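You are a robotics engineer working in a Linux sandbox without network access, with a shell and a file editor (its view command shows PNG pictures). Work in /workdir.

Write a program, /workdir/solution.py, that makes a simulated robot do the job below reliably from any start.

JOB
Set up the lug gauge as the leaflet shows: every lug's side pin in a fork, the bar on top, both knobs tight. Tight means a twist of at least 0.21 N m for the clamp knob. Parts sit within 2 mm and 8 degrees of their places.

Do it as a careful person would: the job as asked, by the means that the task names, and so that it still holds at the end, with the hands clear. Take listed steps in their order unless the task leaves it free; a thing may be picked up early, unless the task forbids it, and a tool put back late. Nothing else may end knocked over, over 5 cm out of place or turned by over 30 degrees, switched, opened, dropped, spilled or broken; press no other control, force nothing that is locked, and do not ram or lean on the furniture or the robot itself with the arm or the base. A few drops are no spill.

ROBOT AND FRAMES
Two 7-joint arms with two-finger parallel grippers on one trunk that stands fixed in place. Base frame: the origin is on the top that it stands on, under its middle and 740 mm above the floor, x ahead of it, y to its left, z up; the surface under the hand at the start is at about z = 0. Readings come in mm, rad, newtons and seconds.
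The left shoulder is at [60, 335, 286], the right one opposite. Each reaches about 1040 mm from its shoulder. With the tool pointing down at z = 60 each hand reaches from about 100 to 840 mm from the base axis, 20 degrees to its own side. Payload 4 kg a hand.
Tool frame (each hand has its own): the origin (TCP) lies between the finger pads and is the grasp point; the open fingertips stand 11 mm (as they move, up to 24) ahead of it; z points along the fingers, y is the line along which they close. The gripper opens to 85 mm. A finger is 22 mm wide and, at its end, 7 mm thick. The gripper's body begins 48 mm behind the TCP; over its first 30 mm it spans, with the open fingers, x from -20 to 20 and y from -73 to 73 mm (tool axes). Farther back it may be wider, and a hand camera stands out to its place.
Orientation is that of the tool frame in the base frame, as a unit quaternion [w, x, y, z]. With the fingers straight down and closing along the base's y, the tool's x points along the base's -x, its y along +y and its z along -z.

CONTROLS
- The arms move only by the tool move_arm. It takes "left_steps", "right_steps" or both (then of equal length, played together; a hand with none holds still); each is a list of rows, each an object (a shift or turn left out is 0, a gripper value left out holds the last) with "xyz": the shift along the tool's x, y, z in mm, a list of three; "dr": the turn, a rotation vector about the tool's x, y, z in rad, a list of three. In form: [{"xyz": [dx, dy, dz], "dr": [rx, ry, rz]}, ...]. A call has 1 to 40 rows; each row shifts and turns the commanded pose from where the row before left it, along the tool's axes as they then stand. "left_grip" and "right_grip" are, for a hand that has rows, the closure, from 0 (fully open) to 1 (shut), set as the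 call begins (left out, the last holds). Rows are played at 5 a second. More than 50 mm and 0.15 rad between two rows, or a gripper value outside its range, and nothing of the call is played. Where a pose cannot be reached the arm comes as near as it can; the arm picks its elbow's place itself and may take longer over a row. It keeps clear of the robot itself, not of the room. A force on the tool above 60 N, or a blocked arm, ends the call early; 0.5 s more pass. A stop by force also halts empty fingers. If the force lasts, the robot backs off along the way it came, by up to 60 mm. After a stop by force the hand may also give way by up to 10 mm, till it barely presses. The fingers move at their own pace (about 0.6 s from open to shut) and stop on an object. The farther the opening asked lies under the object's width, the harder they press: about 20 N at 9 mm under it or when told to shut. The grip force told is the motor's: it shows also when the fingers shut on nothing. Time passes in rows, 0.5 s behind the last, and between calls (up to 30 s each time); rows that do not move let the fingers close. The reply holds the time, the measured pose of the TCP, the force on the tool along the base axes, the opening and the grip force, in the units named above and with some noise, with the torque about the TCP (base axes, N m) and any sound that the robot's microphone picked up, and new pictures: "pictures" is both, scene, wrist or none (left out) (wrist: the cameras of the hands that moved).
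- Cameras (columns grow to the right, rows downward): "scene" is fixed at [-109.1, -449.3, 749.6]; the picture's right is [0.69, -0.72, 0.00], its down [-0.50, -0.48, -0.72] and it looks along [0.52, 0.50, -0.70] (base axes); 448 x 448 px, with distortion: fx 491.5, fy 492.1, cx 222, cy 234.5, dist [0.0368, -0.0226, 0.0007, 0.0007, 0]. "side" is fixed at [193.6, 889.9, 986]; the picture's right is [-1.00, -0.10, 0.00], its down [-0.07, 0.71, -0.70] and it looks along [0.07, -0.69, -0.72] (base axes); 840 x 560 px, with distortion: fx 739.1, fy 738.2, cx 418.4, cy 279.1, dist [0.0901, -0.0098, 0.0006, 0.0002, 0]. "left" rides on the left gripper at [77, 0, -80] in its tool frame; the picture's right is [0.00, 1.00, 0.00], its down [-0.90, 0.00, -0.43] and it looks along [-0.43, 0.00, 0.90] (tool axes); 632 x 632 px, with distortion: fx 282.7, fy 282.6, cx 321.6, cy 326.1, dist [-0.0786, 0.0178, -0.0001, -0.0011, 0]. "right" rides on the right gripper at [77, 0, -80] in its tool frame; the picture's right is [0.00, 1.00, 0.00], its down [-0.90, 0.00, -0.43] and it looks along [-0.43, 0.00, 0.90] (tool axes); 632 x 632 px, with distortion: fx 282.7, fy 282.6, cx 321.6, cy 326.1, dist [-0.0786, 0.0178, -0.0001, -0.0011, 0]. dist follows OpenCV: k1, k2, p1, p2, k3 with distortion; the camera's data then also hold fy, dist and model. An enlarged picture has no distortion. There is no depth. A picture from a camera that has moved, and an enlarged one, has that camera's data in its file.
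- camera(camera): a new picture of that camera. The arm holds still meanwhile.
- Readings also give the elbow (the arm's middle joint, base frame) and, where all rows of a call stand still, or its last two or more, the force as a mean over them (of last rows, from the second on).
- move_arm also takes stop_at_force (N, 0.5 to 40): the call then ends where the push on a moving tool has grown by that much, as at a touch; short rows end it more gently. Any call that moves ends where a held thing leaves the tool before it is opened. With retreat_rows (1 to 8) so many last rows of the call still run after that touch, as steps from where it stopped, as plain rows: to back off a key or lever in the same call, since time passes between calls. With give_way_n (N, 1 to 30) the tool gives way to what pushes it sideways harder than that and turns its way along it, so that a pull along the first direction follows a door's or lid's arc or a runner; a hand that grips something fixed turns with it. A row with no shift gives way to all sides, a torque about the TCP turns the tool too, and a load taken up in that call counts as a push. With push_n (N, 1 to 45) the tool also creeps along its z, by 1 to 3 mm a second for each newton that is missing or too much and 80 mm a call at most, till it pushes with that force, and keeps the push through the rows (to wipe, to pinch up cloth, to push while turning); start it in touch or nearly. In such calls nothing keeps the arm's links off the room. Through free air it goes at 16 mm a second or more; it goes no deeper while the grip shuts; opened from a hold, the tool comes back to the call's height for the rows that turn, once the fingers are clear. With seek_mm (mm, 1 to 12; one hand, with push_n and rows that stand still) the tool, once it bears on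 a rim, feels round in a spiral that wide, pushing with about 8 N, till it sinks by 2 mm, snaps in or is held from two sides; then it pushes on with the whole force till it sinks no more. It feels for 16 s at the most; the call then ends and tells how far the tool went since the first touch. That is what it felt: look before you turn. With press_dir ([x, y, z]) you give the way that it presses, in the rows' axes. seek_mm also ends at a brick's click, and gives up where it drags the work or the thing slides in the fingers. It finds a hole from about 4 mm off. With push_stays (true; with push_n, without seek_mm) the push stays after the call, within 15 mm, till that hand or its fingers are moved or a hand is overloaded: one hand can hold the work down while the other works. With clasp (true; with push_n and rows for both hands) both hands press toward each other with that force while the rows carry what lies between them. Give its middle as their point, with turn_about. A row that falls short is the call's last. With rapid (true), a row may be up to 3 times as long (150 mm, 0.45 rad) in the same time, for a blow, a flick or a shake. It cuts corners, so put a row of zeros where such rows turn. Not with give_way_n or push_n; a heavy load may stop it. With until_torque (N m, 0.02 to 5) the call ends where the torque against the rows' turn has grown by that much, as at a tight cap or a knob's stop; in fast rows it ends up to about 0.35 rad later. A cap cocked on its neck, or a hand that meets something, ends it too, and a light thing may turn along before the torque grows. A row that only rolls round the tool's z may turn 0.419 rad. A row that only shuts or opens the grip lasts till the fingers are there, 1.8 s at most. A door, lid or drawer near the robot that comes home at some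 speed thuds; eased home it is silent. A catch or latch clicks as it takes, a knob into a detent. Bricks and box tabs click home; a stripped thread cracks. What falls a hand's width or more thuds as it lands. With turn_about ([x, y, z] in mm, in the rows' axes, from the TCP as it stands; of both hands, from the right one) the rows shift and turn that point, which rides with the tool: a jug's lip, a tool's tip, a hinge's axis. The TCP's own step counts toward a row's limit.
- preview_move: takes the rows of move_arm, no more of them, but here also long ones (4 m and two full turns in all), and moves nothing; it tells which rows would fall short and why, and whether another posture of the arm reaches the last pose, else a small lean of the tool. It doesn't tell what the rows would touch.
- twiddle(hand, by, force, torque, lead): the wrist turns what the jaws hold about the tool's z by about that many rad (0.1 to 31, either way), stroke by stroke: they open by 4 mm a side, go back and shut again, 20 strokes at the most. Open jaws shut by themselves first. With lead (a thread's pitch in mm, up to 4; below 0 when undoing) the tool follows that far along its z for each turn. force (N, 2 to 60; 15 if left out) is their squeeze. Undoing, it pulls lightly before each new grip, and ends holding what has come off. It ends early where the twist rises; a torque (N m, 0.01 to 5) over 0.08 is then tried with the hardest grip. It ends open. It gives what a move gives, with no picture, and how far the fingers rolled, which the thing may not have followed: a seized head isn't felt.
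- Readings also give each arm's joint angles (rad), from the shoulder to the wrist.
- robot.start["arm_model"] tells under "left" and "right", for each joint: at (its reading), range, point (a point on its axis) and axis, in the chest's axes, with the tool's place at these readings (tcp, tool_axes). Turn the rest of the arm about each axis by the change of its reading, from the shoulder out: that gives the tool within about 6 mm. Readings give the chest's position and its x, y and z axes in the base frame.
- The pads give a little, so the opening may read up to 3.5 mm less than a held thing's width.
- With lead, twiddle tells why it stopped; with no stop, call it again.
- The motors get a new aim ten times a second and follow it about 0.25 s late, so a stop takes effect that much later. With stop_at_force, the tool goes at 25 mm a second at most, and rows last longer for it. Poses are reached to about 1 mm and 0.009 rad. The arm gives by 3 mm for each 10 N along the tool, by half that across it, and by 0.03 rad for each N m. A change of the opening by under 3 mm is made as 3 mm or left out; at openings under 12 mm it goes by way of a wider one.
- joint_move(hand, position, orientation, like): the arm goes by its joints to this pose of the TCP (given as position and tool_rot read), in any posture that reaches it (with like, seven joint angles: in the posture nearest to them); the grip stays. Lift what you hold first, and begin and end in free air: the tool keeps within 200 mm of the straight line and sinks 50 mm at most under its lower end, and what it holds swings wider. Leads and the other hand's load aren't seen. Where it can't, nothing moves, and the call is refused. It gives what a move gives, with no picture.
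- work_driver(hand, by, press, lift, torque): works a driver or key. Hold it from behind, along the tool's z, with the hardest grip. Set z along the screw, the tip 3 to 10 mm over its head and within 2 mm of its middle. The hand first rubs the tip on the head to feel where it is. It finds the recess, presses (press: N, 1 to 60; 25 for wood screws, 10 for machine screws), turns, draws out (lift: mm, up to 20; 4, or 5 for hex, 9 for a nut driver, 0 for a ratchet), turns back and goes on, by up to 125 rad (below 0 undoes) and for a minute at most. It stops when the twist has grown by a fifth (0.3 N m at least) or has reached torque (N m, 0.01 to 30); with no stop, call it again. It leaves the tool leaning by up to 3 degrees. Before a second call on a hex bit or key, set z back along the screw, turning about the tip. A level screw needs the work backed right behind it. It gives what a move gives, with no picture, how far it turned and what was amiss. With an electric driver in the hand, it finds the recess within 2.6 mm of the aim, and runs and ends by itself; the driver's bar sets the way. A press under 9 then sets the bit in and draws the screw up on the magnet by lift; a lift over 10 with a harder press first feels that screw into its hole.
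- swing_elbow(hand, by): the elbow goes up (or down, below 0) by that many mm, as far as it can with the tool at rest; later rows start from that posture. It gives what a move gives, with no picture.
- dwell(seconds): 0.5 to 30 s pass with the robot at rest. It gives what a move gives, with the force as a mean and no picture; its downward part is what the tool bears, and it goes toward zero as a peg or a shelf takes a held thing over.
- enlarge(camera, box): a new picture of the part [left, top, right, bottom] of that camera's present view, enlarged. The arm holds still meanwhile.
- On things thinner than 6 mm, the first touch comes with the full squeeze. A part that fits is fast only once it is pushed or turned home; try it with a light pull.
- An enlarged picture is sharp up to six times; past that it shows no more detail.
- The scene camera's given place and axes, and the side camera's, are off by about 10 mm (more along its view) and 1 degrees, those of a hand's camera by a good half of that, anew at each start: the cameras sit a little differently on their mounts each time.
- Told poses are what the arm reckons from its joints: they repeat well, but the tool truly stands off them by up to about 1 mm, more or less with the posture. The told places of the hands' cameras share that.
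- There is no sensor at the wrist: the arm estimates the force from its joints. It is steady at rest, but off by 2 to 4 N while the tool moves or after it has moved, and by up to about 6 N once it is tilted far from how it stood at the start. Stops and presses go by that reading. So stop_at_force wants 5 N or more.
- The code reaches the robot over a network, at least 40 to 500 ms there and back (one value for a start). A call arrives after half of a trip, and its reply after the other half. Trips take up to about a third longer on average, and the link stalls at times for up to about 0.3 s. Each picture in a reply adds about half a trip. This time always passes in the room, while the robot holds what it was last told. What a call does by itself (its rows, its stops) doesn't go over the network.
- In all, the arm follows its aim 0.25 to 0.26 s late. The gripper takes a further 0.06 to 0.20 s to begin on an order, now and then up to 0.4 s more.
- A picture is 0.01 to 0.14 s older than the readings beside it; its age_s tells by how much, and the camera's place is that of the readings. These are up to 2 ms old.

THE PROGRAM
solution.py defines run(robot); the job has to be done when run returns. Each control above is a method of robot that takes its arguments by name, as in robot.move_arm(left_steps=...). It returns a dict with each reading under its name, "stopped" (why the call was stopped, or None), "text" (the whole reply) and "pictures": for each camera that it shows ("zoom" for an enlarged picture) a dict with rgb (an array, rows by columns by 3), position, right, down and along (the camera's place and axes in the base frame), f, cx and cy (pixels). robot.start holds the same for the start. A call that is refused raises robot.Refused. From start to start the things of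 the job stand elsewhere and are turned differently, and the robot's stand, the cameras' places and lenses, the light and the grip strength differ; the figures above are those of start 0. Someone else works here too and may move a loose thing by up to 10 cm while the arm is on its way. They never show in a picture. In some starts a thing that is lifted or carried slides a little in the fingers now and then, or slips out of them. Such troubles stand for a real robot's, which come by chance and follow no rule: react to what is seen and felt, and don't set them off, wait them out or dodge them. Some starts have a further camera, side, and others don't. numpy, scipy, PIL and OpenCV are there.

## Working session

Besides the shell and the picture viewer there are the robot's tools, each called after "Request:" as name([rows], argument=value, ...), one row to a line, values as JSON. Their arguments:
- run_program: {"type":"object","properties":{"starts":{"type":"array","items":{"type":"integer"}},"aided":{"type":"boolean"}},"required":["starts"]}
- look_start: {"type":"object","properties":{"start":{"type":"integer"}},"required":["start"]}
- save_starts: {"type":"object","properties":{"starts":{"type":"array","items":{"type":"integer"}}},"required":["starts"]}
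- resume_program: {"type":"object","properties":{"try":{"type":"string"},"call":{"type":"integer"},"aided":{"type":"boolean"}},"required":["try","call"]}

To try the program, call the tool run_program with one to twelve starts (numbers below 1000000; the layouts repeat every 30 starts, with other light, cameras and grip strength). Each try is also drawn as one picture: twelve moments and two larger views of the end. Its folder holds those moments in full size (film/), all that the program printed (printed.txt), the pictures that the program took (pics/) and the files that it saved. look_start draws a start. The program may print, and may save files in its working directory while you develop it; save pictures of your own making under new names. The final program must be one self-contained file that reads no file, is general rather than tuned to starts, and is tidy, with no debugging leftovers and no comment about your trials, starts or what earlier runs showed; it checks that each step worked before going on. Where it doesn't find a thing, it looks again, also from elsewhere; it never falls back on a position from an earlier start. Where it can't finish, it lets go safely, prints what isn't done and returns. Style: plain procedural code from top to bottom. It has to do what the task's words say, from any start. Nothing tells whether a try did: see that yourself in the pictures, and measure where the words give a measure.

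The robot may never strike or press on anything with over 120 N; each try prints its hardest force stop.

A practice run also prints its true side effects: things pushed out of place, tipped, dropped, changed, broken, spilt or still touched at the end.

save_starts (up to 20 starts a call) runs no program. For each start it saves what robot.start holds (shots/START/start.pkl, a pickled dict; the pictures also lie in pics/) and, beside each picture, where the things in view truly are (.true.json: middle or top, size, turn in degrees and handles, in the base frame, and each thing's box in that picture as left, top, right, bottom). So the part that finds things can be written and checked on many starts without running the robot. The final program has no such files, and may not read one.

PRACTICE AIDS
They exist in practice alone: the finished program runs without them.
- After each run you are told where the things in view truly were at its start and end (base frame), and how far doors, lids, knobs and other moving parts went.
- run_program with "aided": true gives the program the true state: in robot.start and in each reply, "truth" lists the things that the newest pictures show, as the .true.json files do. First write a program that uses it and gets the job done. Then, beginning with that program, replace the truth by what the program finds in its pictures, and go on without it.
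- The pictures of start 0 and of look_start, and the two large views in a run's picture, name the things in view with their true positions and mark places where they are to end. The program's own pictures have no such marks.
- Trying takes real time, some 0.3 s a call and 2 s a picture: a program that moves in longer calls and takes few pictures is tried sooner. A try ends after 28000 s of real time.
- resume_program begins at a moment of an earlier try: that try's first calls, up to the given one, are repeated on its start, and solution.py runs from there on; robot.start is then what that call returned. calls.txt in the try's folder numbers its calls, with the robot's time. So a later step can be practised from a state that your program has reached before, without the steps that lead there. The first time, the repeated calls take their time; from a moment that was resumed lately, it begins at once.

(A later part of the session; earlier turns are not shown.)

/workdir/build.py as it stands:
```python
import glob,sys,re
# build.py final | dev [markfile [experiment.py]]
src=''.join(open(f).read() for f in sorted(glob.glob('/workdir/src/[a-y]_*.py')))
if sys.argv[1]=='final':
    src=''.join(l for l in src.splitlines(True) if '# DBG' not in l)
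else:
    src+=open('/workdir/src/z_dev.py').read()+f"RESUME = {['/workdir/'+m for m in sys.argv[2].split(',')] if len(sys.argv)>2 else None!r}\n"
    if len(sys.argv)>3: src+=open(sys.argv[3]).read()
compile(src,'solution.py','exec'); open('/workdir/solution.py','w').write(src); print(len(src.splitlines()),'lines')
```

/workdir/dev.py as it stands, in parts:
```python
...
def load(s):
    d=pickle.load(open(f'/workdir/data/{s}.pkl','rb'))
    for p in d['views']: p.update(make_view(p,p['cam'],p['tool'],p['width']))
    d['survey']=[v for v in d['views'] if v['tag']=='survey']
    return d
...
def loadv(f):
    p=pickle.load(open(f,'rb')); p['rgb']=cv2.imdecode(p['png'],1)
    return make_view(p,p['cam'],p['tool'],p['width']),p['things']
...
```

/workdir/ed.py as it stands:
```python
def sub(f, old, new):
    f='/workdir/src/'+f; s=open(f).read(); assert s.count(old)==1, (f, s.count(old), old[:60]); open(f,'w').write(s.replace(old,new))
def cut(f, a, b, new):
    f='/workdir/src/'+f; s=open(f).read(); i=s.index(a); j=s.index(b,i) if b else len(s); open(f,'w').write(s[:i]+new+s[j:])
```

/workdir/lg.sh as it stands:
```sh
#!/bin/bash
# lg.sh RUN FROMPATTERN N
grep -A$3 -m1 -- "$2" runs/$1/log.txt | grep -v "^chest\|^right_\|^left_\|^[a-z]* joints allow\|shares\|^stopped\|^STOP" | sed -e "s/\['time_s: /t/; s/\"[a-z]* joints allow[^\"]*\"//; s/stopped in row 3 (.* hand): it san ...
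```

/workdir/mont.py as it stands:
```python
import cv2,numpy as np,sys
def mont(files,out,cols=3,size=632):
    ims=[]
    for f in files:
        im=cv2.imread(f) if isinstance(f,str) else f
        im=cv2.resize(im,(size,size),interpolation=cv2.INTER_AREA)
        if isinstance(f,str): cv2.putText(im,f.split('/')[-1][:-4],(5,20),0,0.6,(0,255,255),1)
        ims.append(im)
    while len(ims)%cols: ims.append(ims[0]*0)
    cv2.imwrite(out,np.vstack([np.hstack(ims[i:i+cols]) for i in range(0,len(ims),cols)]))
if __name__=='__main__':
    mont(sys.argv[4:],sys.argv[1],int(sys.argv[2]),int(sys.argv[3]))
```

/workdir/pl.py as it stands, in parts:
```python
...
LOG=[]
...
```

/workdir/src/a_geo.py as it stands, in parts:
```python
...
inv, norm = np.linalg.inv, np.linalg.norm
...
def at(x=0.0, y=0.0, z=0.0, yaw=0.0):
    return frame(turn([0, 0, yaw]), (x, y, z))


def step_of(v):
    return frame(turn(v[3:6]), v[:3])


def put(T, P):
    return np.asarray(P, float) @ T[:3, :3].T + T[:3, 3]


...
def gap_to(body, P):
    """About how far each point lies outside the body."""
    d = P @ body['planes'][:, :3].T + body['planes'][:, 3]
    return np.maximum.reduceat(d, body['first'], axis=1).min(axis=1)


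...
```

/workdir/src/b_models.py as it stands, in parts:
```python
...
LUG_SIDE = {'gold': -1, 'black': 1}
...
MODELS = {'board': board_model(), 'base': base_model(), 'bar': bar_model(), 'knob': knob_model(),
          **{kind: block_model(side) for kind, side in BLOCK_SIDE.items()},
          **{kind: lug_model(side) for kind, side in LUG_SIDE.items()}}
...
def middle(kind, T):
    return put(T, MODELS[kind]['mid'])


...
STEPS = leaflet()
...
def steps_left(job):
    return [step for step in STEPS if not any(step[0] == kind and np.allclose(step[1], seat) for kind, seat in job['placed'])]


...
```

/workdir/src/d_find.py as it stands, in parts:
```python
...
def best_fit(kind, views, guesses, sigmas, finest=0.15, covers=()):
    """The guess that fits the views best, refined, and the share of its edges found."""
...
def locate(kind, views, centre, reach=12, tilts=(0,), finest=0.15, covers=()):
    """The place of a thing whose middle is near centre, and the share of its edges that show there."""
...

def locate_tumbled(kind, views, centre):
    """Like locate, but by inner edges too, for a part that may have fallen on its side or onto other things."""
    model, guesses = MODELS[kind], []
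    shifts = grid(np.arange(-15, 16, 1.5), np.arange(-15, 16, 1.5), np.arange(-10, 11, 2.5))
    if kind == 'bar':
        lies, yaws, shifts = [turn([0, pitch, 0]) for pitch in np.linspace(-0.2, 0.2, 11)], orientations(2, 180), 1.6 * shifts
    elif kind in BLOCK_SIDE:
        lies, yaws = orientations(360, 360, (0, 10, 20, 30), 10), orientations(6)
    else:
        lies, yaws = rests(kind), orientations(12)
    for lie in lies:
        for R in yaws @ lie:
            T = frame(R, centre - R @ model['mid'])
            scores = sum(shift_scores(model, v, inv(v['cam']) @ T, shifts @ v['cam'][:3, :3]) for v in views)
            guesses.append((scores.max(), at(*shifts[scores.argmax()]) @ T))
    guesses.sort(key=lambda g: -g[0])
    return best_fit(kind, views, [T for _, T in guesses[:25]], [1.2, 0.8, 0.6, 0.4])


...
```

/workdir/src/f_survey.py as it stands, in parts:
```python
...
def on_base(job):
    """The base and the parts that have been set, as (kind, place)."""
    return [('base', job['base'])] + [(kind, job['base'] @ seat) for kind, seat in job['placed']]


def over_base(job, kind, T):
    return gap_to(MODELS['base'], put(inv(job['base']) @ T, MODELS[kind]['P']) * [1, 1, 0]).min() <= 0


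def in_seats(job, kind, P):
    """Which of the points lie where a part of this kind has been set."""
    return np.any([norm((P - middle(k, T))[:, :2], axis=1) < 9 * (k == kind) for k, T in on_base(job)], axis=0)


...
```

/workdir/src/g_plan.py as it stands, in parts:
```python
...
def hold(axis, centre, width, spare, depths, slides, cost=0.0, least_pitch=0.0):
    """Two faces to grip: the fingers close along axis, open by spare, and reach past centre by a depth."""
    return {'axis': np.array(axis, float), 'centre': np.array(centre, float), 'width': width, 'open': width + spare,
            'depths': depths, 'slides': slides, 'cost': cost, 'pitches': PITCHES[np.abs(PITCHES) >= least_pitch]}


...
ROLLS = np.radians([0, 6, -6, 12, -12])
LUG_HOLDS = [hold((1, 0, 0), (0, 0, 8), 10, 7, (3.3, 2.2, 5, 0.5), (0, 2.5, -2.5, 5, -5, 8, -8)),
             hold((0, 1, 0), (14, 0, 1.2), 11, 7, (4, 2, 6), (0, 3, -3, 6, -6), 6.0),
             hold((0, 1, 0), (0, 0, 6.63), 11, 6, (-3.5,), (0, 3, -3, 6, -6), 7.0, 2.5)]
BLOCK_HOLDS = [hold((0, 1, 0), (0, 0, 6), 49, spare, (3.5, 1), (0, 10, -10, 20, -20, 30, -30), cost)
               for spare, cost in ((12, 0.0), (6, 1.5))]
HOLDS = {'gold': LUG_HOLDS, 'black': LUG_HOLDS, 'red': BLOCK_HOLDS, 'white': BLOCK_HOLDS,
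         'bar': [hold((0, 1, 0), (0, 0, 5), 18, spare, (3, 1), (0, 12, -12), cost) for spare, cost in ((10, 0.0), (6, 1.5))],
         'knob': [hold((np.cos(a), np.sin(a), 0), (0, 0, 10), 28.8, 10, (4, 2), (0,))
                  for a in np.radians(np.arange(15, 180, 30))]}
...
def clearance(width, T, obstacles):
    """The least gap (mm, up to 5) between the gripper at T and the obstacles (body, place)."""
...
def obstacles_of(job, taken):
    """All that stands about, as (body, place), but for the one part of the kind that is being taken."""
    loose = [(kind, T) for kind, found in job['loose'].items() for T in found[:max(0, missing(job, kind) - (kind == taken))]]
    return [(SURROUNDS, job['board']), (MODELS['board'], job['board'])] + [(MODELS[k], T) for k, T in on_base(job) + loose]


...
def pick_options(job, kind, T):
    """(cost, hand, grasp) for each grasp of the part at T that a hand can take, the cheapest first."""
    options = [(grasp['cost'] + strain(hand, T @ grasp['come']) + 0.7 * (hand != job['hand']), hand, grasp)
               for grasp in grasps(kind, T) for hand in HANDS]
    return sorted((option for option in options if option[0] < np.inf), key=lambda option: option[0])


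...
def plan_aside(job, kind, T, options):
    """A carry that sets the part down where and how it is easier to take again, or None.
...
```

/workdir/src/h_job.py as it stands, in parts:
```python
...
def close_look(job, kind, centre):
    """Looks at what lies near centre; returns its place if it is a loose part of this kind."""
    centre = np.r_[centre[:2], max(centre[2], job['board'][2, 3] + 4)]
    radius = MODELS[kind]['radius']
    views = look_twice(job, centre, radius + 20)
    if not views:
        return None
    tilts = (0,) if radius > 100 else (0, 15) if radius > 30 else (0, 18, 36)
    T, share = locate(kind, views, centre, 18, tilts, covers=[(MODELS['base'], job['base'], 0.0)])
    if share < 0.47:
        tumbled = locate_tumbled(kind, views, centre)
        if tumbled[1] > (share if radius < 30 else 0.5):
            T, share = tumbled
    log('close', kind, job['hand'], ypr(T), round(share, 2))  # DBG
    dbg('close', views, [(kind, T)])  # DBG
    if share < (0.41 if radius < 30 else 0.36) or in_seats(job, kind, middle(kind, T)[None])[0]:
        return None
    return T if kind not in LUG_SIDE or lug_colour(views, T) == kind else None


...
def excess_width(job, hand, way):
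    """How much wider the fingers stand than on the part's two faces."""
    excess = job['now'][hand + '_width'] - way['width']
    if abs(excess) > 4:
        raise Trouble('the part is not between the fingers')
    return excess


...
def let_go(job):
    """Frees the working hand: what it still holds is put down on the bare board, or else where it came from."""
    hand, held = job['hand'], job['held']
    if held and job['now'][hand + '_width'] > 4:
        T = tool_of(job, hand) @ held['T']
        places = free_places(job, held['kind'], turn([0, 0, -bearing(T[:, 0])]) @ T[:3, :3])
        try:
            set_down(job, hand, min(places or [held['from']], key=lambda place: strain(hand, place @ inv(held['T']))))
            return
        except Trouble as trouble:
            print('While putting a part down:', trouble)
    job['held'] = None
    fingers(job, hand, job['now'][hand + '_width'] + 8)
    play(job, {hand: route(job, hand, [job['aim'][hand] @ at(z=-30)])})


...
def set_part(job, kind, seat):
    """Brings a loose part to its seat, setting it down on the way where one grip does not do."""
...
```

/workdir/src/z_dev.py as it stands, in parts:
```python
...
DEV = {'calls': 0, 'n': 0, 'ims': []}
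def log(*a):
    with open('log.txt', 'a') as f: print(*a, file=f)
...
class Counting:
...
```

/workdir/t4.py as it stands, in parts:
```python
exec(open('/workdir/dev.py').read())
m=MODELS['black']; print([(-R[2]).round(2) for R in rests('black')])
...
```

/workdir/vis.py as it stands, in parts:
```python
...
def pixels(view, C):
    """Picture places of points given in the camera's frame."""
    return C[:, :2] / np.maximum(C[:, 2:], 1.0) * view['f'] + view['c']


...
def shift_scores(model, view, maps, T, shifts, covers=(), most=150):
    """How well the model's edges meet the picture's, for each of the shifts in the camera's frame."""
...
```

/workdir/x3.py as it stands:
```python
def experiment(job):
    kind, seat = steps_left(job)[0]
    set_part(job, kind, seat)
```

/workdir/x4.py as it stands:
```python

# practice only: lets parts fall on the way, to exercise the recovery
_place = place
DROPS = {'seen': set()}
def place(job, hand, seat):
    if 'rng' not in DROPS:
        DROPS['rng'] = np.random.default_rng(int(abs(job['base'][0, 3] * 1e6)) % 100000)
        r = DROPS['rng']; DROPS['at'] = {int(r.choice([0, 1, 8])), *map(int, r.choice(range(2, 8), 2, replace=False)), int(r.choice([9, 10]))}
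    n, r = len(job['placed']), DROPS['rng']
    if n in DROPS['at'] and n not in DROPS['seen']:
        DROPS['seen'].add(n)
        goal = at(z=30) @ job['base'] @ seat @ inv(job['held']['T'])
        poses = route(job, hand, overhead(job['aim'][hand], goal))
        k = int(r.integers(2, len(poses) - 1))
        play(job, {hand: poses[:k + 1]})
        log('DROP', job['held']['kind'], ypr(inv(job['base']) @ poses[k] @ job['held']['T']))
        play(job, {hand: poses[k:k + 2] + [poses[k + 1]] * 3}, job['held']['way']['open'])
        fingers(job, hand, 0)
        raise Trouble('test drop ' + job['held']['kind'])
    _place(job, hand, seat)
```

```bash
cd /workdir && python - <<'E'
from ed import *
sub('g_plan.py',"28.8, 10, (4, 2), (0,))","28.8, 10, (4, 2, 0.5), (0, 6, -6))")
E
python t5.py knob "(1,10)" 8 2>&1 | grep -v Warn
```

```text
knob [-1. -0.3 0. ] [ 202.4 -85.2  24.4 -144.6  90. ] > OK 5 1s
knob [-1. -0.3 0. ] [ 442.6 282.8  24.4 -176.4  90. ] > OK 15 3s
knob [-1. -0.3 0. ] [359.9 261.8 24.4 -65.1 90. ] > OK 6 1s
knob [-1. -0.3 0. ] [ 263.2 279.9  24.4 -153.3  90. ] > [-0.4 0. -0.9] c19 > OK 0 6s
knob [-1. -0.3 0. ] [198.1 87.7 24.4 177.7 90. ] > OK 18 2s
knob [-1. -0.3 0. ] [ 271.2 -172.4  24.4 125.9  90. ] > OK 9 2s
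knob [-1. -0.3 0. ] [334.3 262.6 24.4 150.4 90. ] > OK 4 1s
knob [-1. -0.3 0. ] [444. 223.2 24.4 -21.7 90. ] > [-1. -0.3 0. ] c10 > OK 5 5s
knob [0. 0. 1.] [253.4 -6.5 25.  3.4 180. ] > [0.7 0.7 0. ] c11 > OK 9 33s
knob [0. 0. 1.] [ 257. -121.3  25.  -91.3 180. ] > [-0.3 -1.  0. ] c10 > OK 9 22s
knob [0. 0. 1.] [265.2 -75.7 25. -24.6 180. ] > [ 1. -0.3 0. ] c10 > OK 6 16s
knob [0. 0. 1.] [229.7 115.4 25. -95.6 180. ] > [-0.3 -1.  0. ] c10 > OK 6 22s
knob [0. 0. 1.] [262.8 182.2 25. -31. 180. ] > [ 1. -0.3 0. ] c16 > OK 10 27s
knob [0. 0. 1.] [ 231.5 155.8  25. -103.5 180. ] > [-0.3 -1.  0. ] c11 > OK 10 21s
knob [0. 0. 1.] [183.6 117.7 25. 112.8 180. ] > [-0.7 0.7 0. ] c11 > OK 5 28s
knob [0. 0. 1.] [ 189.3 -199.3  25.  107.2 180. ] > [-1.  0.3 0. ] c11 > OK 6 20s
```

```bash
cd /workdir && python build.py dev runs/035_start85/mark430.pkl,runs/035_start83/mark333.pkl,runs/035_start86/mark316.pkl x3.py
```

```text
1626 lines
```

Request:
resume_program(try="035_start85", call=430)

```text
start 85: the program ran to its end; ended at 1099 s after 61 calls; force stops 0; side effects: none; picture: runs/039_start85/film.png
truly, at the start (base frame, mm): gauge base middle [335.0, 30.0, 42.0], turned -90.0 degrees; plated lug middle [260.0, 52.0, 18.0], turned 115.0 degrees; plated lug middle [267.0, 176.0, 18.0], turned -160.0 degrees; plated lug middle [262.0, 235.0, 22.0], turned 174.0 degrees; nest block middle [162.0, 143.0, 18.0], turned -80.0 degrees; plated lug middle [359.0, -171.0, 22.0], turned -82.0 degrees; plated lug middle [293.0, -194.0, 22.0], turned -146.0 degrees; plated lug middle [438.0, -156.0, 18.0], turned -111.0 degrees; nest block middle [190.0, -147.0, 20.0], turned -78.0 degrees; gauge bar middle [422.0, 30.0, 23.0], turned -90.0 degrees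; clamp knob middle [358.0, 330.0, 18.0], turned -146.0 degrees; clamp knob middle [407.0, -296.0, 18.0], turned -89.0 degrees; gauge leaflet middle [573.0, 48.0, 133.0], turned -90.0 degrees; gauge kit board middle [310.0, 30.0, 9.0], turned -90.0 degrees
truly, at the end (base frame, mm): gauge base middle [335.0, 30.0, 42.0], turned -90.0 degrees; plated lug middle [335.0, 52.0, 46.0], turned -180.0 degrees; plated lug middle [335.0, 84.0, 46.0], turned -180.0 degrees; plated lug middle [335.0, 117.0, 46.0], turned -180.0 degrees; nest block middle [332.0, 85.0, 36.0], turned -90.0 degrees; plated lug middle [335.0, 7.0, 46.0], turned 180.0 degrees; plated lug middle [335.0, -58.0, 46.0], turned 180.0 degrees; plated lug middle [335.0, -26.0, 46.0], turned -180.0 degrees; nest block middle [332.0, -25.0, 36.0], turned -90.0 degrees; gauge bar middle [344.0, 29.0, 55.0], turned -90.0 degrees; clamp knob middle [344.0, 158.0, 75.0], turned -180.0 degrees; clamp knob middle [344.0, -98.0, 75.0], turned -59.0 degrees; gauge kit board middle [310.0, 30.0, 9.0], turned -90.0 degrees; gauge leaflet middle [573.0, 48.0, 133.0], turned -90.0 degrees; white tray middle [555.0, 580.0, 15.0], turned -90.0 degrees; yellow cloth middle [319.0, -502.0, 18.0], its own corners [[252.0, -436.0, 1.0], [216.0, -521.0, 21.0], [420.0, -531.0, 3.0], [354.0, -400.0, 1.0]], 34% lying open
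```

```bash
cd /workdir && ./lg.sh 039_start85 "=====" 60 170 | grep -v "survey\|^base\|settle" | head -44; python build.py dev runs/035_start90/mark260.pkl
```

```text
1623 lines
```

Request:
resume_program(try="035_start90", call=260)

```text
start 90: the program ran to its end; ended at 881 s after 210 calls; force stops 0; side effects: none; picture: runs/040_start90/film.png
truly, at the start (base frame, mm): gauge base middle [335.0, -20.0, 42.0], turned -90.0 degrees; plated lug middle [247.0, 92.0, 18.0], turned -46.0 degrees; plated lug middle [257.0, 142.0, 18.0], turned 98.0 degrees; plated lug middle [390.0, 203.0, 22.0], turned 88.0 degrees; nest block middle [139.0, 101.0, 16.0], turned 140.0 degrees; plated lug middle [372.0, -206.0, 22.0], turned 137.0 degrees; plated lug middle [322.0, -225.0, 22.0], turned 160.0 degrees; plated lug middle [262.0, -225.0, 22.0], turned -174.0 degrees; nest block middle [213.0, -143.0, 20.0], turned -23.0 degrees; gauge bar middle [422.0, -20.0, 23.0], turned -90.0 degrees; clamp knob middle [279.0, 326.0, 8.0], turned 0.0 degrees; clamp knob middle [429.0, -274.0, 18.0], turned -16.0 degrees; gauge leaflet middle [569.0, -20.0, 133.0], turned -90.0 degrees; gauge kit board middle [310.0, -20.0, 9.0], turned -90.0 degrees
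truly, at the end (base frame, mm): gauge base middle [335.0, -20.0, 42.0], turned -90.0 degrees; plated lug middle [324.0, 11.0, 48.0], turned -117.0 degrees; plated lug middle [335.0, 68.0, 46.0], turned -179.0 degrees; plated lug middle [335.0, 35.0, 46.0], turned 179.0 degrees; nest block middle [332.0, 35.0, 36.0], turned -90.0 degrees; plated lug middle [336.0, -108.0, 46.0], turned 180.0 degrees; plated lug middle [335.0, -75.0, 46.0], turned 180.0 degrees; plated lug middle [336.0, -42.0, 46.0], turned -180.0 degrees; nest block middle [333.0, -75.0, 36.0], turned -90.0 degrees; gauge bar middle [422.0, -20.0, 23.0], turned -90.0 degrees; clamp knob middle [279.0, 326.0, 8.0], turned 0.0 degrees; clamp knob middle [429.0, -274.0, 18.0], turned -16.0 degrees; yellow cloth middle [319.0, -552.0, 18.0], its own corners [[252.0, -486.0, 1.0], [216.0, -571.0, 21.0], [420.0, -581.0, 3.0], [354.0, -450.0, 1.0]], 34% lying open; white tray middle [555.0, 530.0, 15.0], turned -90.0 degrees
Setback: a gold part has left its seat
Setback: a gold part has left its seat
Setback: no grasp fits the gold part
Setback: no gold part was found
Setback: no gold part was found
Setback: no grasp fits the gold part
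Not done. Parts not set: gold, bar, knob, knob - the knobs may not be tight.
```

```bash
cd /workdir && ./lg.sh 039_start85 "=====" 60 150 | grep  "^close\|^plan\|^rise\|^hover"; ./lg.sh 040_start90 "=====" 160 150 | grep -v "survey\|^base\|settle" | head -64; ls runs/040_start90/*.jpg | xargs -n1 basename | tr '\n' ' '
```

```text
===== bar 485.9
close bar right [423.3 -20.3  18.7  90.    0.1] 0.85
seated [-0.14 -0.02 -0.24] [-0.33  0.1  -0.11] 0.66
seated [0.31 0.16 0.05] [-0.28  0.31  0.41] 0.7
seated [0.48 0.08 0.18] [-1.78  1.57 -2.2 ] 0.33
TROUBLE a gold part has left its seat 494.1
seated [ 0.47 -0.28  0.13] [-3.22  1.28 -1.85] 0.36
mark step 290 d 8
===== gold 538.6
close gold right [341.7  63.1  38.5 173.8   0.8] 0.63
plan right 4.7 pitch 0 tcp [ 0.   2.5 31.8] open 17 twist 0.51 0.63 span 490.0
pregrasp [-0.37 -0.19 -0.08] [ 0.04  0.18 -0.21] 0.7
  press [ 0.04 -0.22  0.22] [ 3. -2. -2.] [1.2, 0.3, -0.1]
grip 10.5 28.2 [2.4, 1.5, 2.1]
hover 20 held [ 4.73  0.03 -2.27] [ 1.29 -3.12  0.14] 0.61 base [-1.05 -0.13 -0.28] 0.71 0.68 9.9
hover 8 held [ 0.06  0.01 -0.09] [0.6  0.09 0.18] 0.63 base [-0.06  0.11  0.29] 0.02 0.65 9.9
  press [ 0.67 -0.27 -2.16] [ 4. -6. -1.] [-2.4, -1.5, 7.1]
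lack 2.19
seated [-0.07 -0.14 -0.04] [-0.72  0.24  0.73] 0.68
mark step 312 d 14
===== bar 563.9
close bar right [423.3 -20.2  18.6  90.    0.1] 0.83
seated [ 0.51 -0.73 -0.01] [ 1.   -0.65  2.11] 0.22
TROUBLE a gold part has left its seat 573.6
seated [ 0.6  -0.39 -0.12] [-1.55 -0.5   0.25] 0.29
mark step 341 d 20
===== gold 616.0
close gold right [ 321.7   23.2   47.5 -117.2   98.7] 0.62
TROUBLE no grasp fits the gold part 620.8
seated [ 0.19 -0.3  -0.19] [-0.82 -1.69 -0.22] 0.26
mark step 367 d 25
===== gold 669.6
close gold right [ 321.1   24.4   45.  -112.    95.9] 0.31
close gold right [ 321.1   24.3   44.2 -112.    95.9] 0.33
close gold right [344.6  29.8  39.2 179.7   0.4] 0.63
close gold right [ 362.7 -453.     9.2  -29.3   77.2] 0.26
close gold right [ 308.7 -504.7   11.5 -117.9   84. ] 0.18
close gold right [ 434.9 -498.1   12.8  -81.7   90.6] 0.21
TROUBLE no gold part was found 725.6
mark step 417 d 39
===== gold 762.0
close gold right [344.8  29.7  39.3 179.3   0.7] 0.59
close gold right [344.7  29.6  39.1 179.7   0.5] 0.62
close gold right [ 341.7 -496.9   25.7  -25.8   81.5] 0.23
close gold right [ 435.6 -497.4   16.   -85.4   88.6] 0.21
TROUBLE no gold part was found 805.5
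mark step 456 d 49
===== gold 839.6
close gold right [344.7  29.8  39.1 179.6   0.5] 0.64
close gold right [ 321.8   23.3   47.7 -117.1   98.6] 0.61
TROUBLE no grasp fits the gold part 861.9
END 470 calls 492 s real 157 s cpu
d001_close_bar.jpg d002_close_bar.jpg d003_seated_gold.jpg d004_seated_gold.jpg d005_seated_gold.jpg d006_base_base.jpg d007_base_base.jpg d008_seated_gold.jpg d009_close_gold.jpg d010_close_gold.jpg d011_pre_gold.jpg d012_hover_gold.jpg d013_hover_gold.jpg d014_seated_gold.jpg d015_close_bar.jpg d016_close_bar.jpg d017_seated_gold.jpg d018_base_base.jpg d019_base_base.jpg d020_seated_gold.jpg d021_close_gold.jpg d022_close_gold.jpg d023_base_base.jpg d024_base_base.jpg d025_seated_gold.jpg d026_close_gold.jpg d027_close_gold.jpg d028_close_gold.jpg d029_close_gold.jpg d030_close_gold.jpg d031_close_gold.jpg d032_close_gold.jpg d033_close_gold.jpg d034_close_gold.jpg d035_close_gold.jpg d036_close_gold.jpg d037_close_gold.jpg d038_base_base.jpg d039_base_base.jpg d040_close_gold.jpg d041_close_gold.jpg d042_close_gold.jpg d043_close_gold.jpg d044_close_gold.jpg d045_close_gold.jpg d046_close_gold.jpg d047_close_gold.jpg d048_base_base.jpg d049_base_base.jpg d050_close_gold.jpg d051_close_gold.jpg d052_close_gold.jpg d053_close_gold.jpg 
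```

```bash
cd /workdir && ls runs/039_start85 | head -5; grep  "^close\|^plan\|^rise\|^hover" runs/039_start85/log.txt | cut -c1-140; python mont.py m1.jpg 3 500 runs/040_start90/d00[3]_*.jpg runs/040_start90/d01[4567]_*.jpg runs/040_start90/d021*.jpg; grep -n "^31[0-9] " runs/040_start90/calls.txt | cut -c1-160
```

```text
calls.txt
d001_close_knob.jpg
d001_close_knob.pkl
d002_close_knob.jpg
d002_close_knob.pkl
close knob left [386.5  93.   25.5   7.4 179.4] 0.54
plan left 4.6 pitch -180 tcp [-0.  -0.  -9.6] open 38.8 twist 0.5 1.98 span 414.0
close knob left [240.9   0.5  25.8   7.1 179.8] 0.6
plan right 10.2 pitch 135 tcp [ -8.55  -8.55 -10.58] open 38.8 twist 0.91 1.69 span 479.0
close knob right [244.2  -6.3  25.9  30.1  89.7] 0.58
plan right 8.8 pitch -45 tcp [-7.8  -7.8  29.52] open 38.8 twist -2.51 0.38 span 547.0
hover 40 held [-0.63 -0.    1.92] [-0.12 -0.11  0.1 ] 0.75 base [0.93 1.55 0.52] 0.37 0.49 28.8
hover 19 held [ 0.05 -0.02 -0.15] [ 0.05 -0.13 -0.04] 0.71 base [-0.01  0.77  0.41] -0.15 0.5 28.8
rise right + [-0.2  -0.32  7.41] 0.63 bar [-0.2  -0.38  0.26] 0.68 1098.6
310:310 562.8 s move_arm
311:311 563.9 s move_arm
312:312 564.1 s enlarge
313:313 565.5 s swing_elbow
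314:314 565.6 s preview_move
315:315 568.3 s move_arm
316:316 568.5 s enlarge
317:317 570.3 s move_arm
318:318 570.5 s enlarge
319:319 573.6 s move_arm
```

View /workdir/m1.jpg

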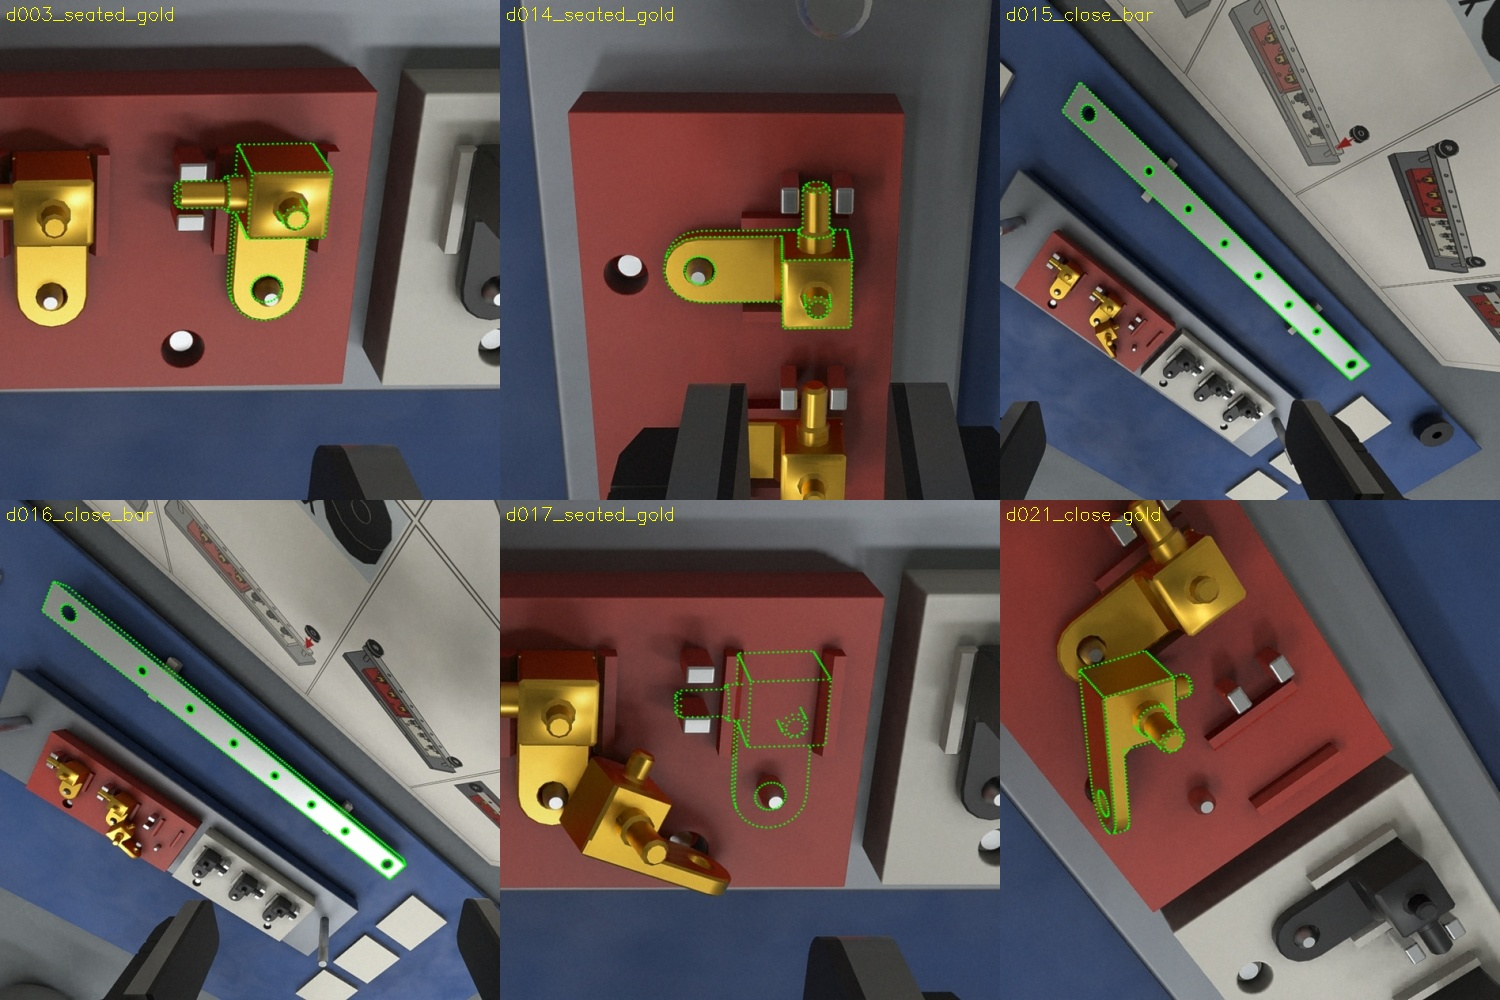

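```bash
cd /workdir && cat > x6.py <<'E'

def experiment(job):
    r = job['robot']._r
    class Watch(Counting):
        def __getattr__(self, k):
            a = Counting.__getattr__(self, k)
            if k in ('start', 'Refused', 'preview_move', 'enlarge'): return a
            def call(**kw):
                out = a(**kw)
                t = r.camera(camera='scene')['truth']
                log('W', DEV['calls'], k, out['time_s'], out['right_position'], [(np.round(x['centre'], 1).tolist(), round(x['yaw'], 1)) for x in t if 'lug' in x['name'] and x['centre'][1] > 50 and x['centre'][2] > 35], [l for l in out['text'].split('\n') if 'sound' in l or 'heard' in l])
                return out
            return call
    job['robot'] = Watch(r)
    for _ in range(3):
        set_part(job, *steps_left(job)[0])
E
python build.py dev runs/035_start90/mark194.pkl x6.py
```

```text
1639 lines
```

Request:
resume_program(try="035_start90", call=194, aided=true)

```text
start 90: the program ran to its end; ended at 487 s after 102 calls; force stops 0; side effects: none; picture: runs/041_start90/film.png
truly, at the start (base frame, mm): gauge base middle [335.0, -20.0, 42.0], turned -90.0 degrees; plated lug middle [247.0, 92.0, 18.0], turned -46.0 degrees; plated lug middle [257.0, 142.0, 18.0], turned 98.0 degrees; plated lug middle [390.0, 203.0, 22.0], turned 88.0 degrees; nest block middle [139.0, 101.0, 16.0], turned 140.0 degrees; plated lug middle [372.0, -206.0, 22.0], turned 137.0 degrees; plated lug middle [322.0, -225.0, 22.0], turned 160.0 degrees; plated lug middle [262.0, -225.0, 22.0], turned -174.0 degrees; nest block middle [213.0, -143.0, 20.0], turned -23.0 degrees; gauge bar middle [422.0, -20.0, 23.0], turned -90.0 degrees; clamp knob middle [279.0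, 326.0, 8.0], turned 0.0 degrees; clamp knob middle [429.0, -274.0, 18.0], turned -16.0 degrees; gauge leaflet middle [569.0, -20.0, 133.0], turned -90.0 degrees; gauge kit board middle [310.0, -20.0, 9.0], turned -90.0 degrees
truly, at the end (base frame, mm): gauge base middle [335.0, -20.0, 42.0], turned -90.0 degrees; plated lug middle [336.0, 2.0, 46.0], turned 180.0 degrees; plated lug middle [336.0, 68.0, 46.0], turned -180.0 degrees; plated lug middle [335.0, 35.0, 46.0], turned 179.0 degrees; nest block middle [333.0, 35.0, 36.0], turned -90.0 degrees; plated lug middle [336.0, -108.0, 46.0], turned -180.0 degrees; plated lug middle [336.0, -74.0, 46.0], turned -180.0 degrees; plated lug middle [336.0, -42.0, 46.0], turned -180.0 degrees; nest block middle [333.0, -75.0, 36.0], turned -90.0 degrees; gauge bar middle [422.0, -20.0, 23.0], turned -90.0 degrees; clamp knob middle [279.0, 326.0, 8.0], turned 0.0 degrees; clamp knob middle [429.0, -274.0, 18.0], turned -16.0 degrees; gauge kit board middle [310.0, -20.0, 9.0], turned -90.0 degrees; gauge leaflet middle [569.0, -20.0, 133.0], turned -90.0 degrees; white tray middle [555.0, 530.0, 15.0], turned -90.0 degrees
```

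```bash
cd /workdir && grep "^W" runs/041_start90/log.txt | sed 's/.*\] \[(/(/' | uniq -c | head -30; python - <<'E'
exec(open('/workdir/dev.py').read())
ims=[]
job=pickle.load(open('runs/035_start90/mark260.pkl','rb'))[0]; P=put(job['base']@STEPS[4][1],[[5,0,5]])
for f in sorted(glob.glob('runs/035_start90/d0[456]*.pkl'))[:21]:
    v,_=loadv(f); u=pixels(v,put(inv(v['cam']),P))[0]
    if (u>10).all() and (u<v['size']-10).all():
        s=int(25*v['f']/put(inv(v['cam']),P)[0,2]); im=cv2.getRectSubPix(v['rgb'][...,::-1].copy(),(2*s,2*s),tuple(u)); im=cv2.resize(im,(400,400),interpolation=cv2.INTER_CUBIC); cv2.putText(im,f[17:21],(5,20),0,.7,(0,255,255)); ims.append(im)
cv2.imwrite('m1.jpg',np.hstack(ims))
E
```

```text
     39 ([336.0, 68.0, 46.0], -180.0)] []
```

View /workdir/m1.jpg

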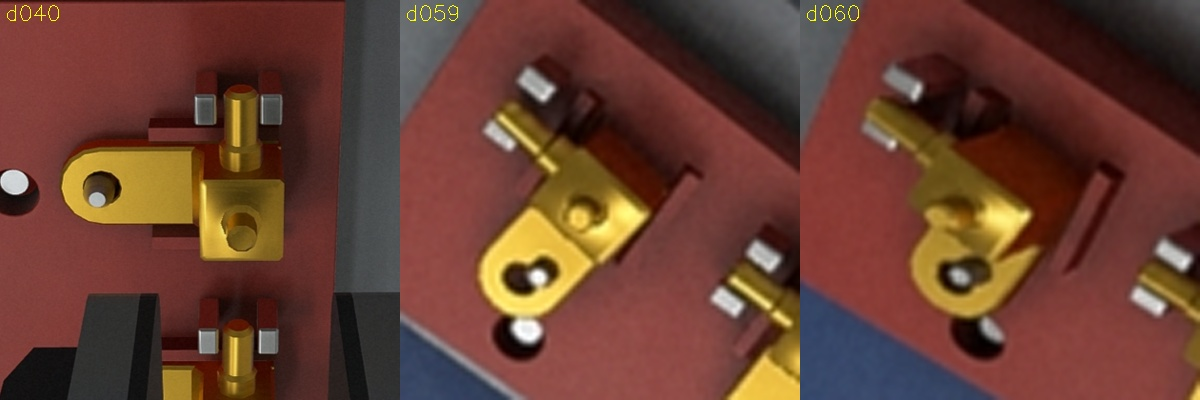

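```bash
cd /workdir && python - <<'E'
from ed import *
sub('d_find.py','def locate_tumbled(kind, views, centre):\n    """Like locate, but by inner edges too, for a part that may have fallen on its side or onto other things."""',
 'def locate_tumbled(kind, views, centre, barred):\n    """Like locate, but by inner edges too, for a part that may have fallen on its side or onto other things."""')
sub('d_find.py',"    for lie in lies:\n","    shifts = shifts[np.argsort(barred(centre + shifts), kind='stable')[:max(1, (~barred(centre + shifts)).sum())]]\n    for lie in lies:\n") if 0 else None
sub('d_find.py',"    for lie in lies:\n","    free = ~barred(centre + shifts)\n    for lie in lies:\n")
sub('d_find.py',"scores = sum(shift_scores(model, v,","scores = free * sum(shift_scores(model, v,")
sub('d_find.py',"""    return best_fit(kind, views, [T for _, T in guesses[:25]], [1.2, 0.8, 0.6, 0.4])
""","""    T, _ = best_fit(kind, views, [T for _, T in guesses[:25]], [1.2, 0.8, 0.6, 0.4])
    pivot, nudges = at(*middle(kind, T)), np.diag([2.5] * 3 + [3 / model['radius']] * 3)
    return best_fit(kind, views, [T] + [pivot @ step_of(v) @ inv(pivot) @ T for v in (*nudges, *-nudges)], [0.8, 0.6, 0.4])
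""")
cut('h_job.py',"    T, share = locate(kind, views, centre, 18","    log('close'","""    T, share = locate(kind, views, centre, 18, tilts, covers=[(MODELS['base'], job['base'], 0.0)])
    share *= not in_seats(job, kind, middle(kind, T)[None])[0]
    if share < 0.47:
        tumbled = locate_tumbled(kind, views, centre, lambda P: in_seats(job, kind, P))
        if tumbled[1] > (share if radius < 30 else 0.5):
            T, share = tumbled
""")
sub('g_plan.py',"(3.3, 2.2, 5, 0.5)","(3.3, 2.2, 5, 0.5)")
sub('g_plan.py',"(0, 3, -3, 6, -6), 7.0, 2.5)]\n","""(0, 3, -3, 6, -6), 7.0, 2.5)]
""")
sub('g_plan.py',"HOLDS = {'gold': LUG_HOLDS, 'black': LUG_HOLDS, 'red': BLOCK_HOLDS, 'white': BLOCK_HOLDS,\n",
"""HOLDS = {**{lug: LUG_HOLDS + [hold((1, 0, 0), (0, 11.5 * side, 6.63), 3.9, 7, (3, 1), (0, 6, -6), 14.0, 0.7)]
            for lug, side in LUG_SIDE.items()},
         'red': BLOCK_HOLDS, 'white': BLOCK_HOLDS,
""")
E
cat > t6.py <<'E'
exec(open('/workdir/pl.py').read().split("def one(s)")[0])
def dbg(*a): pass
job=pickle.load(open('runs/040_start90/mark341.pkl','rb'))[0]
def one(n):
    vs=[loadv(f'runs/040_start90/d{k:03d}_close_gold.pkl')[0] for k in (n,n+1)]
    A=0;b=0
    for v in vs:
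        d=v['cam'][:3,:3]@np.r_[(v['size']/2-v['c'])/v['f'],1]; d/=norm(d); M=np.eye(3)-np.outer(d,d); A=A+M; b=b+M@v['cam'][:3,3]
    c=np.linalg.solve(A,b); globals()['look_twice']=lambda *a:vs; t=time.time()
    T=close_look(job,'gold',c); return n,c,LOG[-1],round(time.time()-t)
with Pool(2) as P:
    for o in P.imap(one,[21,26,28,30,32,40,42,50,52]): print(*o)
T=loadv('runs/040_start90/d021_close_gold.pkl')[1][0][1]; job['loose']['gold']=[]; print(middle('gold',T))
o=pick_options(job,'gold',T); obs=obstacles_of(job,'gold')
for w in HOLDS['gold']: print(max([clearance(w['open'],T@g['come'],obs+[(MODELS['gold'],T)]) for c,h,g in o if g['way'] is w],default=None))
p=plan_aside(job,'gold',T,o); print(p and (LOG[-1],-p['goal'][2,:3]))
E
python t6.py
```

```text
21 [337.49   3.26  50.24] close gold right [ 321.7   23.2   47.5 -117.2   98.7] 0.62 7
26 [326.59  12.19  52.38] close gold right [ 321.8   23.3   47.8 -117.4   98.7] 0.55 7
28 [330.61   9.1   45.98] close gold right [ 321.7   23.1   47.1 -117.1   98.7] 0.61 7
30 [342.1   27.15  51.72] close gold right [ 338.    30.    44.9 -142.9   85.9] 0.44 7
32 [ 366.79 -466.09   18.64] close gold right [ 349.5 -475.4    4.1   62.9   16.3] 0.19 6
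40 [321.07  17.18  50.81] close gold right [ 321.9   23.3   47.6 -117.2   98.7] 0.55 7
42 [347.16  25.41  58.74] close gold right [ 338.6   29.3   44.8 -135.3   87. ] 0.42 7
50 [343.11  27.59  44.77] close gold right [ 338.1   29.8   44.9 -146.6   86. ] 0.45 7
52 [330.56  11.49  55.47] close gold right [ 321.8   23.3   47.7 -117.1   98.6] 0.61 7
[324.98  10.78  48.93]
-0.169276449216607
None
None
2.827281037575508
('plan right 19.2 pitch 75 tcp [  0.   -31.97  12.11] open 10.9 twist -1.0 1.72 span 431.0', array([-0.  ,  0.43, -0.9 ]))
```

```bash
cd /workdir && python - <<'E'
from ed import *
sub('f_survey.py','def in_seats(','''def clashes(job, kind, T):
    """Whether a part at T would be in the same place as one that has been set."""
    P = put(T, np.vstack([MODELS[kind]['P'], MODELS[kind]['solids'][0].mean(0)]))
    log('   clash', min([9] + [gap_to(MODELS[k], put(inv(U), P)).min() for k, U in on_base(job)[1:]])) if over_base(job, kind, T) else 0  # DBG
    return any(gap_to(MODELS[k], put(inv(U), P)).min() < -3 for k, U in on_base(job)[1:])


def in_seats(''')
sub('h_job.py',"    share *= not in_seats(job, kind, middle(kind, T)[None])[0]\n","    share *= not clashes(job, kind, T)\n")
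sub('h_job.py',"or in_seats(job, kind, middle(kind, T)[None])[0]:","or clashes(job, kind, T):")
E
sed -i 's/return n,c,LOG\[-1\]/return n,LOG[-3:],T is not None/' t6.py; python t6.py | head -9
```

```text
21 ['   clash -3.652691579408902', 'close gold right [ 321.7   23.2   47.5 -117.2   98.7] 0.62', '   clash -0.8241032234542551'] True 7
26 ['   clash -3.700709512856111', 'close gold right [ 321.8   23.3   47.8 -117.4   98.7] 0.55', '   clash -0.4777389469489144'] True 7
28 ['   clash -5.215929376022235', 'close gold right [ 321.7   23.1   47.1 -117.1   98.7] 0.61', '   clash -1.1931928886886674'] True 7
30 ['   clash -4.726385526154331', 'close gold right [ 338.    30.    44.9 -142.9   85.9] 0.44', '   clash -3.7189398688761344'] False 7
32 ['close gold right [ 338.    30.    44.9 -142.9   85.9] 0.44', '   clash -3.7189398688761344', 'close gold right [ 349.5 -475.4    4.1   62.9   16.3] 0.19'] False 6
40 ['   clash -4.887202202747005', 'close gold right [ 321.9   23.3   47.6 -117.2   98.7] 0.55', '   clash -0.6942696145553917'] True 7
42 ['   clash -4.8226594606232425', 'close gold right [ 338.6   29.3   44.8 -135.3   87. ] 0.42', '   clash -4.283178061952128'] False 6
50 ['   clash -4.791565502525145', 'close gold right [ 338.1   29.8   44.9 -146.6   86. ] 0.45', '   clash -3.8477533890293216'] False 6
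52 ['   clash -3.0867900238800488', 'close gold right [ 321.8   23.3   47.7 -117.1   98.6] 0.61', '   clash -0.5358964966106363'] True 6
```

```bash
cd /workdir && python - <<'E'
from ed import *
cut('f_survey.py','def clashes(','def in_seats(','''def clashes(job, kind, T):
    """Whether a part at T would overlap one of its kind that has been set."""
    model = MODELS[kind]
    P = put(T, np.vstack([model['P'], model['solids'][0].mean(0)]))
    return any(gap_to(model, put(inv(U), P)).min() < -2.5 for k, U in on_base(job) if k == kind)


''')
sub('h_job.py',"if held and job['now'][hand + '_width'] > 4:","if held and job['now'][hand + '_width'] > 2:")
sub('h_job.py',"    if abs(excess) > 4:\n","    if not -min(4, way['width'] / 2) < excess < 4:\n")
E
python t6.py | head -9 | awk '{print $1,$(NF-1)}' | tr '\n' ' '; grep -h "^grip" runs/03[235]*/log.txt | awk '$2<9.5{print $2}' | tr '\n' ' '; python build.py dev runs/040_start90/mark341.pkl
```

```text
21 True 26 True 28 True 30 False 32 False 40 True 42 False 50 False 52 True 0.0 3.6 0.0 1636 lines
```

Request:
resume_program(try="040_start90", call=341)

```text
start 90: the program ran to its end; ended at 1463 s after 244 calls; force stops 0; side effects: none; picture: runs/042_start90/film.png
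truly, at the start (base frame, mm): gauge base middle [335.0, -20.0, 42.0], turned -90.0 degrees; plated lug middle [247.0, 92.0, 18.0], turned -46.0 degrees; plated lug middle [257.0, 142.0, 18.0], turned 98.0 degrees; plated lug middle [390.0, 203.0, 22.0], turned 88.0 degrees; nest block middle [139.0, 101.0, 16.0], turned 140.0 degrees; plated lug middle [372.0, -206.0, 22.0], turned 137.0 degrees; plated lug middle [322.0, -225.0, 22.0], turned 160.0 degrees; plated lug middle [262.0, -225.0, 22.0], turned -174.0 degrees; nest block middle [213.0, -143.0, 20.0], turned -23.0 degrees; gauge bar middle [422.0, -20.0, 23.0], turned -90.0 degrees; clamp knob middle [279.0, 326.0, 8.0], turned 0.0 degrees; clamp knob middle [429.0, -274.0, 18.0], turned -16.0 degrees; gauge leaflet middle [569.0, -20.0, 133.0], turned -90.0 degrees; gauge kit board middle [310.0, -20.0, 9.0], turned -90.0 degrees
truly, at the end (base frame, mm): gauge base middle [335.0, -20.0, 42.0], turned -90.0 degrees; plated lug middle [336.0, 2.0, 46.0], turned -180.0 degrees; plated lug middle [335.0, 68.0, 46.0], turned -179.0 degrees; plated lug middle [335.0, 35.0, 46.0], turned 180.0 degrees; nest block middle [333.0, 35.0, 36.0], turned -90.0 degrees; plated lug middle [336.0, -108.0, 46.0], turned -180.0 degrees; plated lug middle [336.0, -75.0, 46.0], turned 180.0 degrees; plated lug middle [336.0, -42.0, 46.0], turned -180.0 degrees; nest block middle [333.0, -75.0, 36.0], turned -90.0 degrees; gauge bar middle [344.0, -20.0, 55.0], turned -90.0 degrees; clamp knob middle [344.0, -148.0, 67.0], turned 108.0 degrees; clamp knob middle [344.0, 108.0, 67.0], turned 30.0 degrees; yellow cloth middle [319.0, -552.0, 18.0], its own corners [[252.0, -486.0, 1.0], [216.0, -571.0, 21.0], [420.0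, -581.0, 3.0], [354.0, -450.0, 1.0]], 34% lying open; white tray middle [555.0, 530.0, 15.0], turned -90.0 degrees
Setback: stopped in row 2 (right hand): the held thing left the tool; the commanded pose is now the measured one
The gauge is set up and both knobs are tight.
```

```bash
cd /workdir && grep  "^close\|^plan\|TROUBLE\|^grip" runs/042_start90/log.txt | head -14 | cut -c1-140; python build.py dev; cat x4.py >> solution.py; cp -r src src_bak8
```

```text
close gold right [ 321.8   23.2   47.4 -117.2   98.6] 0.62
plan right 19.2 pitch 75 tcp [  0.   -31.97  12.11] open 10.9 twist -1.0 1.72 span 431.0
grip 3.9 24.5 [0.1, 0.4, -0.4]
TROUBLE stopped in row 2 (right hand): the held thing left the tool; the commanded pose is now the measured one 642.7
close gold right [ 315.8   14.4   43.6 -105.8   90.1] 0.61
plan right 18.9 pitch 75 tcp [  0.   -31.97  12.11] open 10.9 twist -1.03 1.72 span 481.0
grip 3.9 23.6 [1.0, -0.2, 0.5]
close gold right [234.2   5.4  10.6  29.9   0.5] 0.64
plan right 3.4 pitch 0 tcp [ 0.   2.5 30.1] open 17 twist -2.14 0.71 span 389.0
grip 9.9 27.7 [-1.1, 0.4, 0.0]
close bar right [423.  -20.4  18.9  90.    0.1] 0.85
plan right 0.0 pitch 0 tcp [ 0.    0.   26.19] open 28 twist 0.86 0.74 span 486.0
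grip 18.0 27.7 [0.5, -0.5, -1.6]
close knob right [ 429.9 -274.9   10.7   14.2    0.8] 0.65
1636 lines
```

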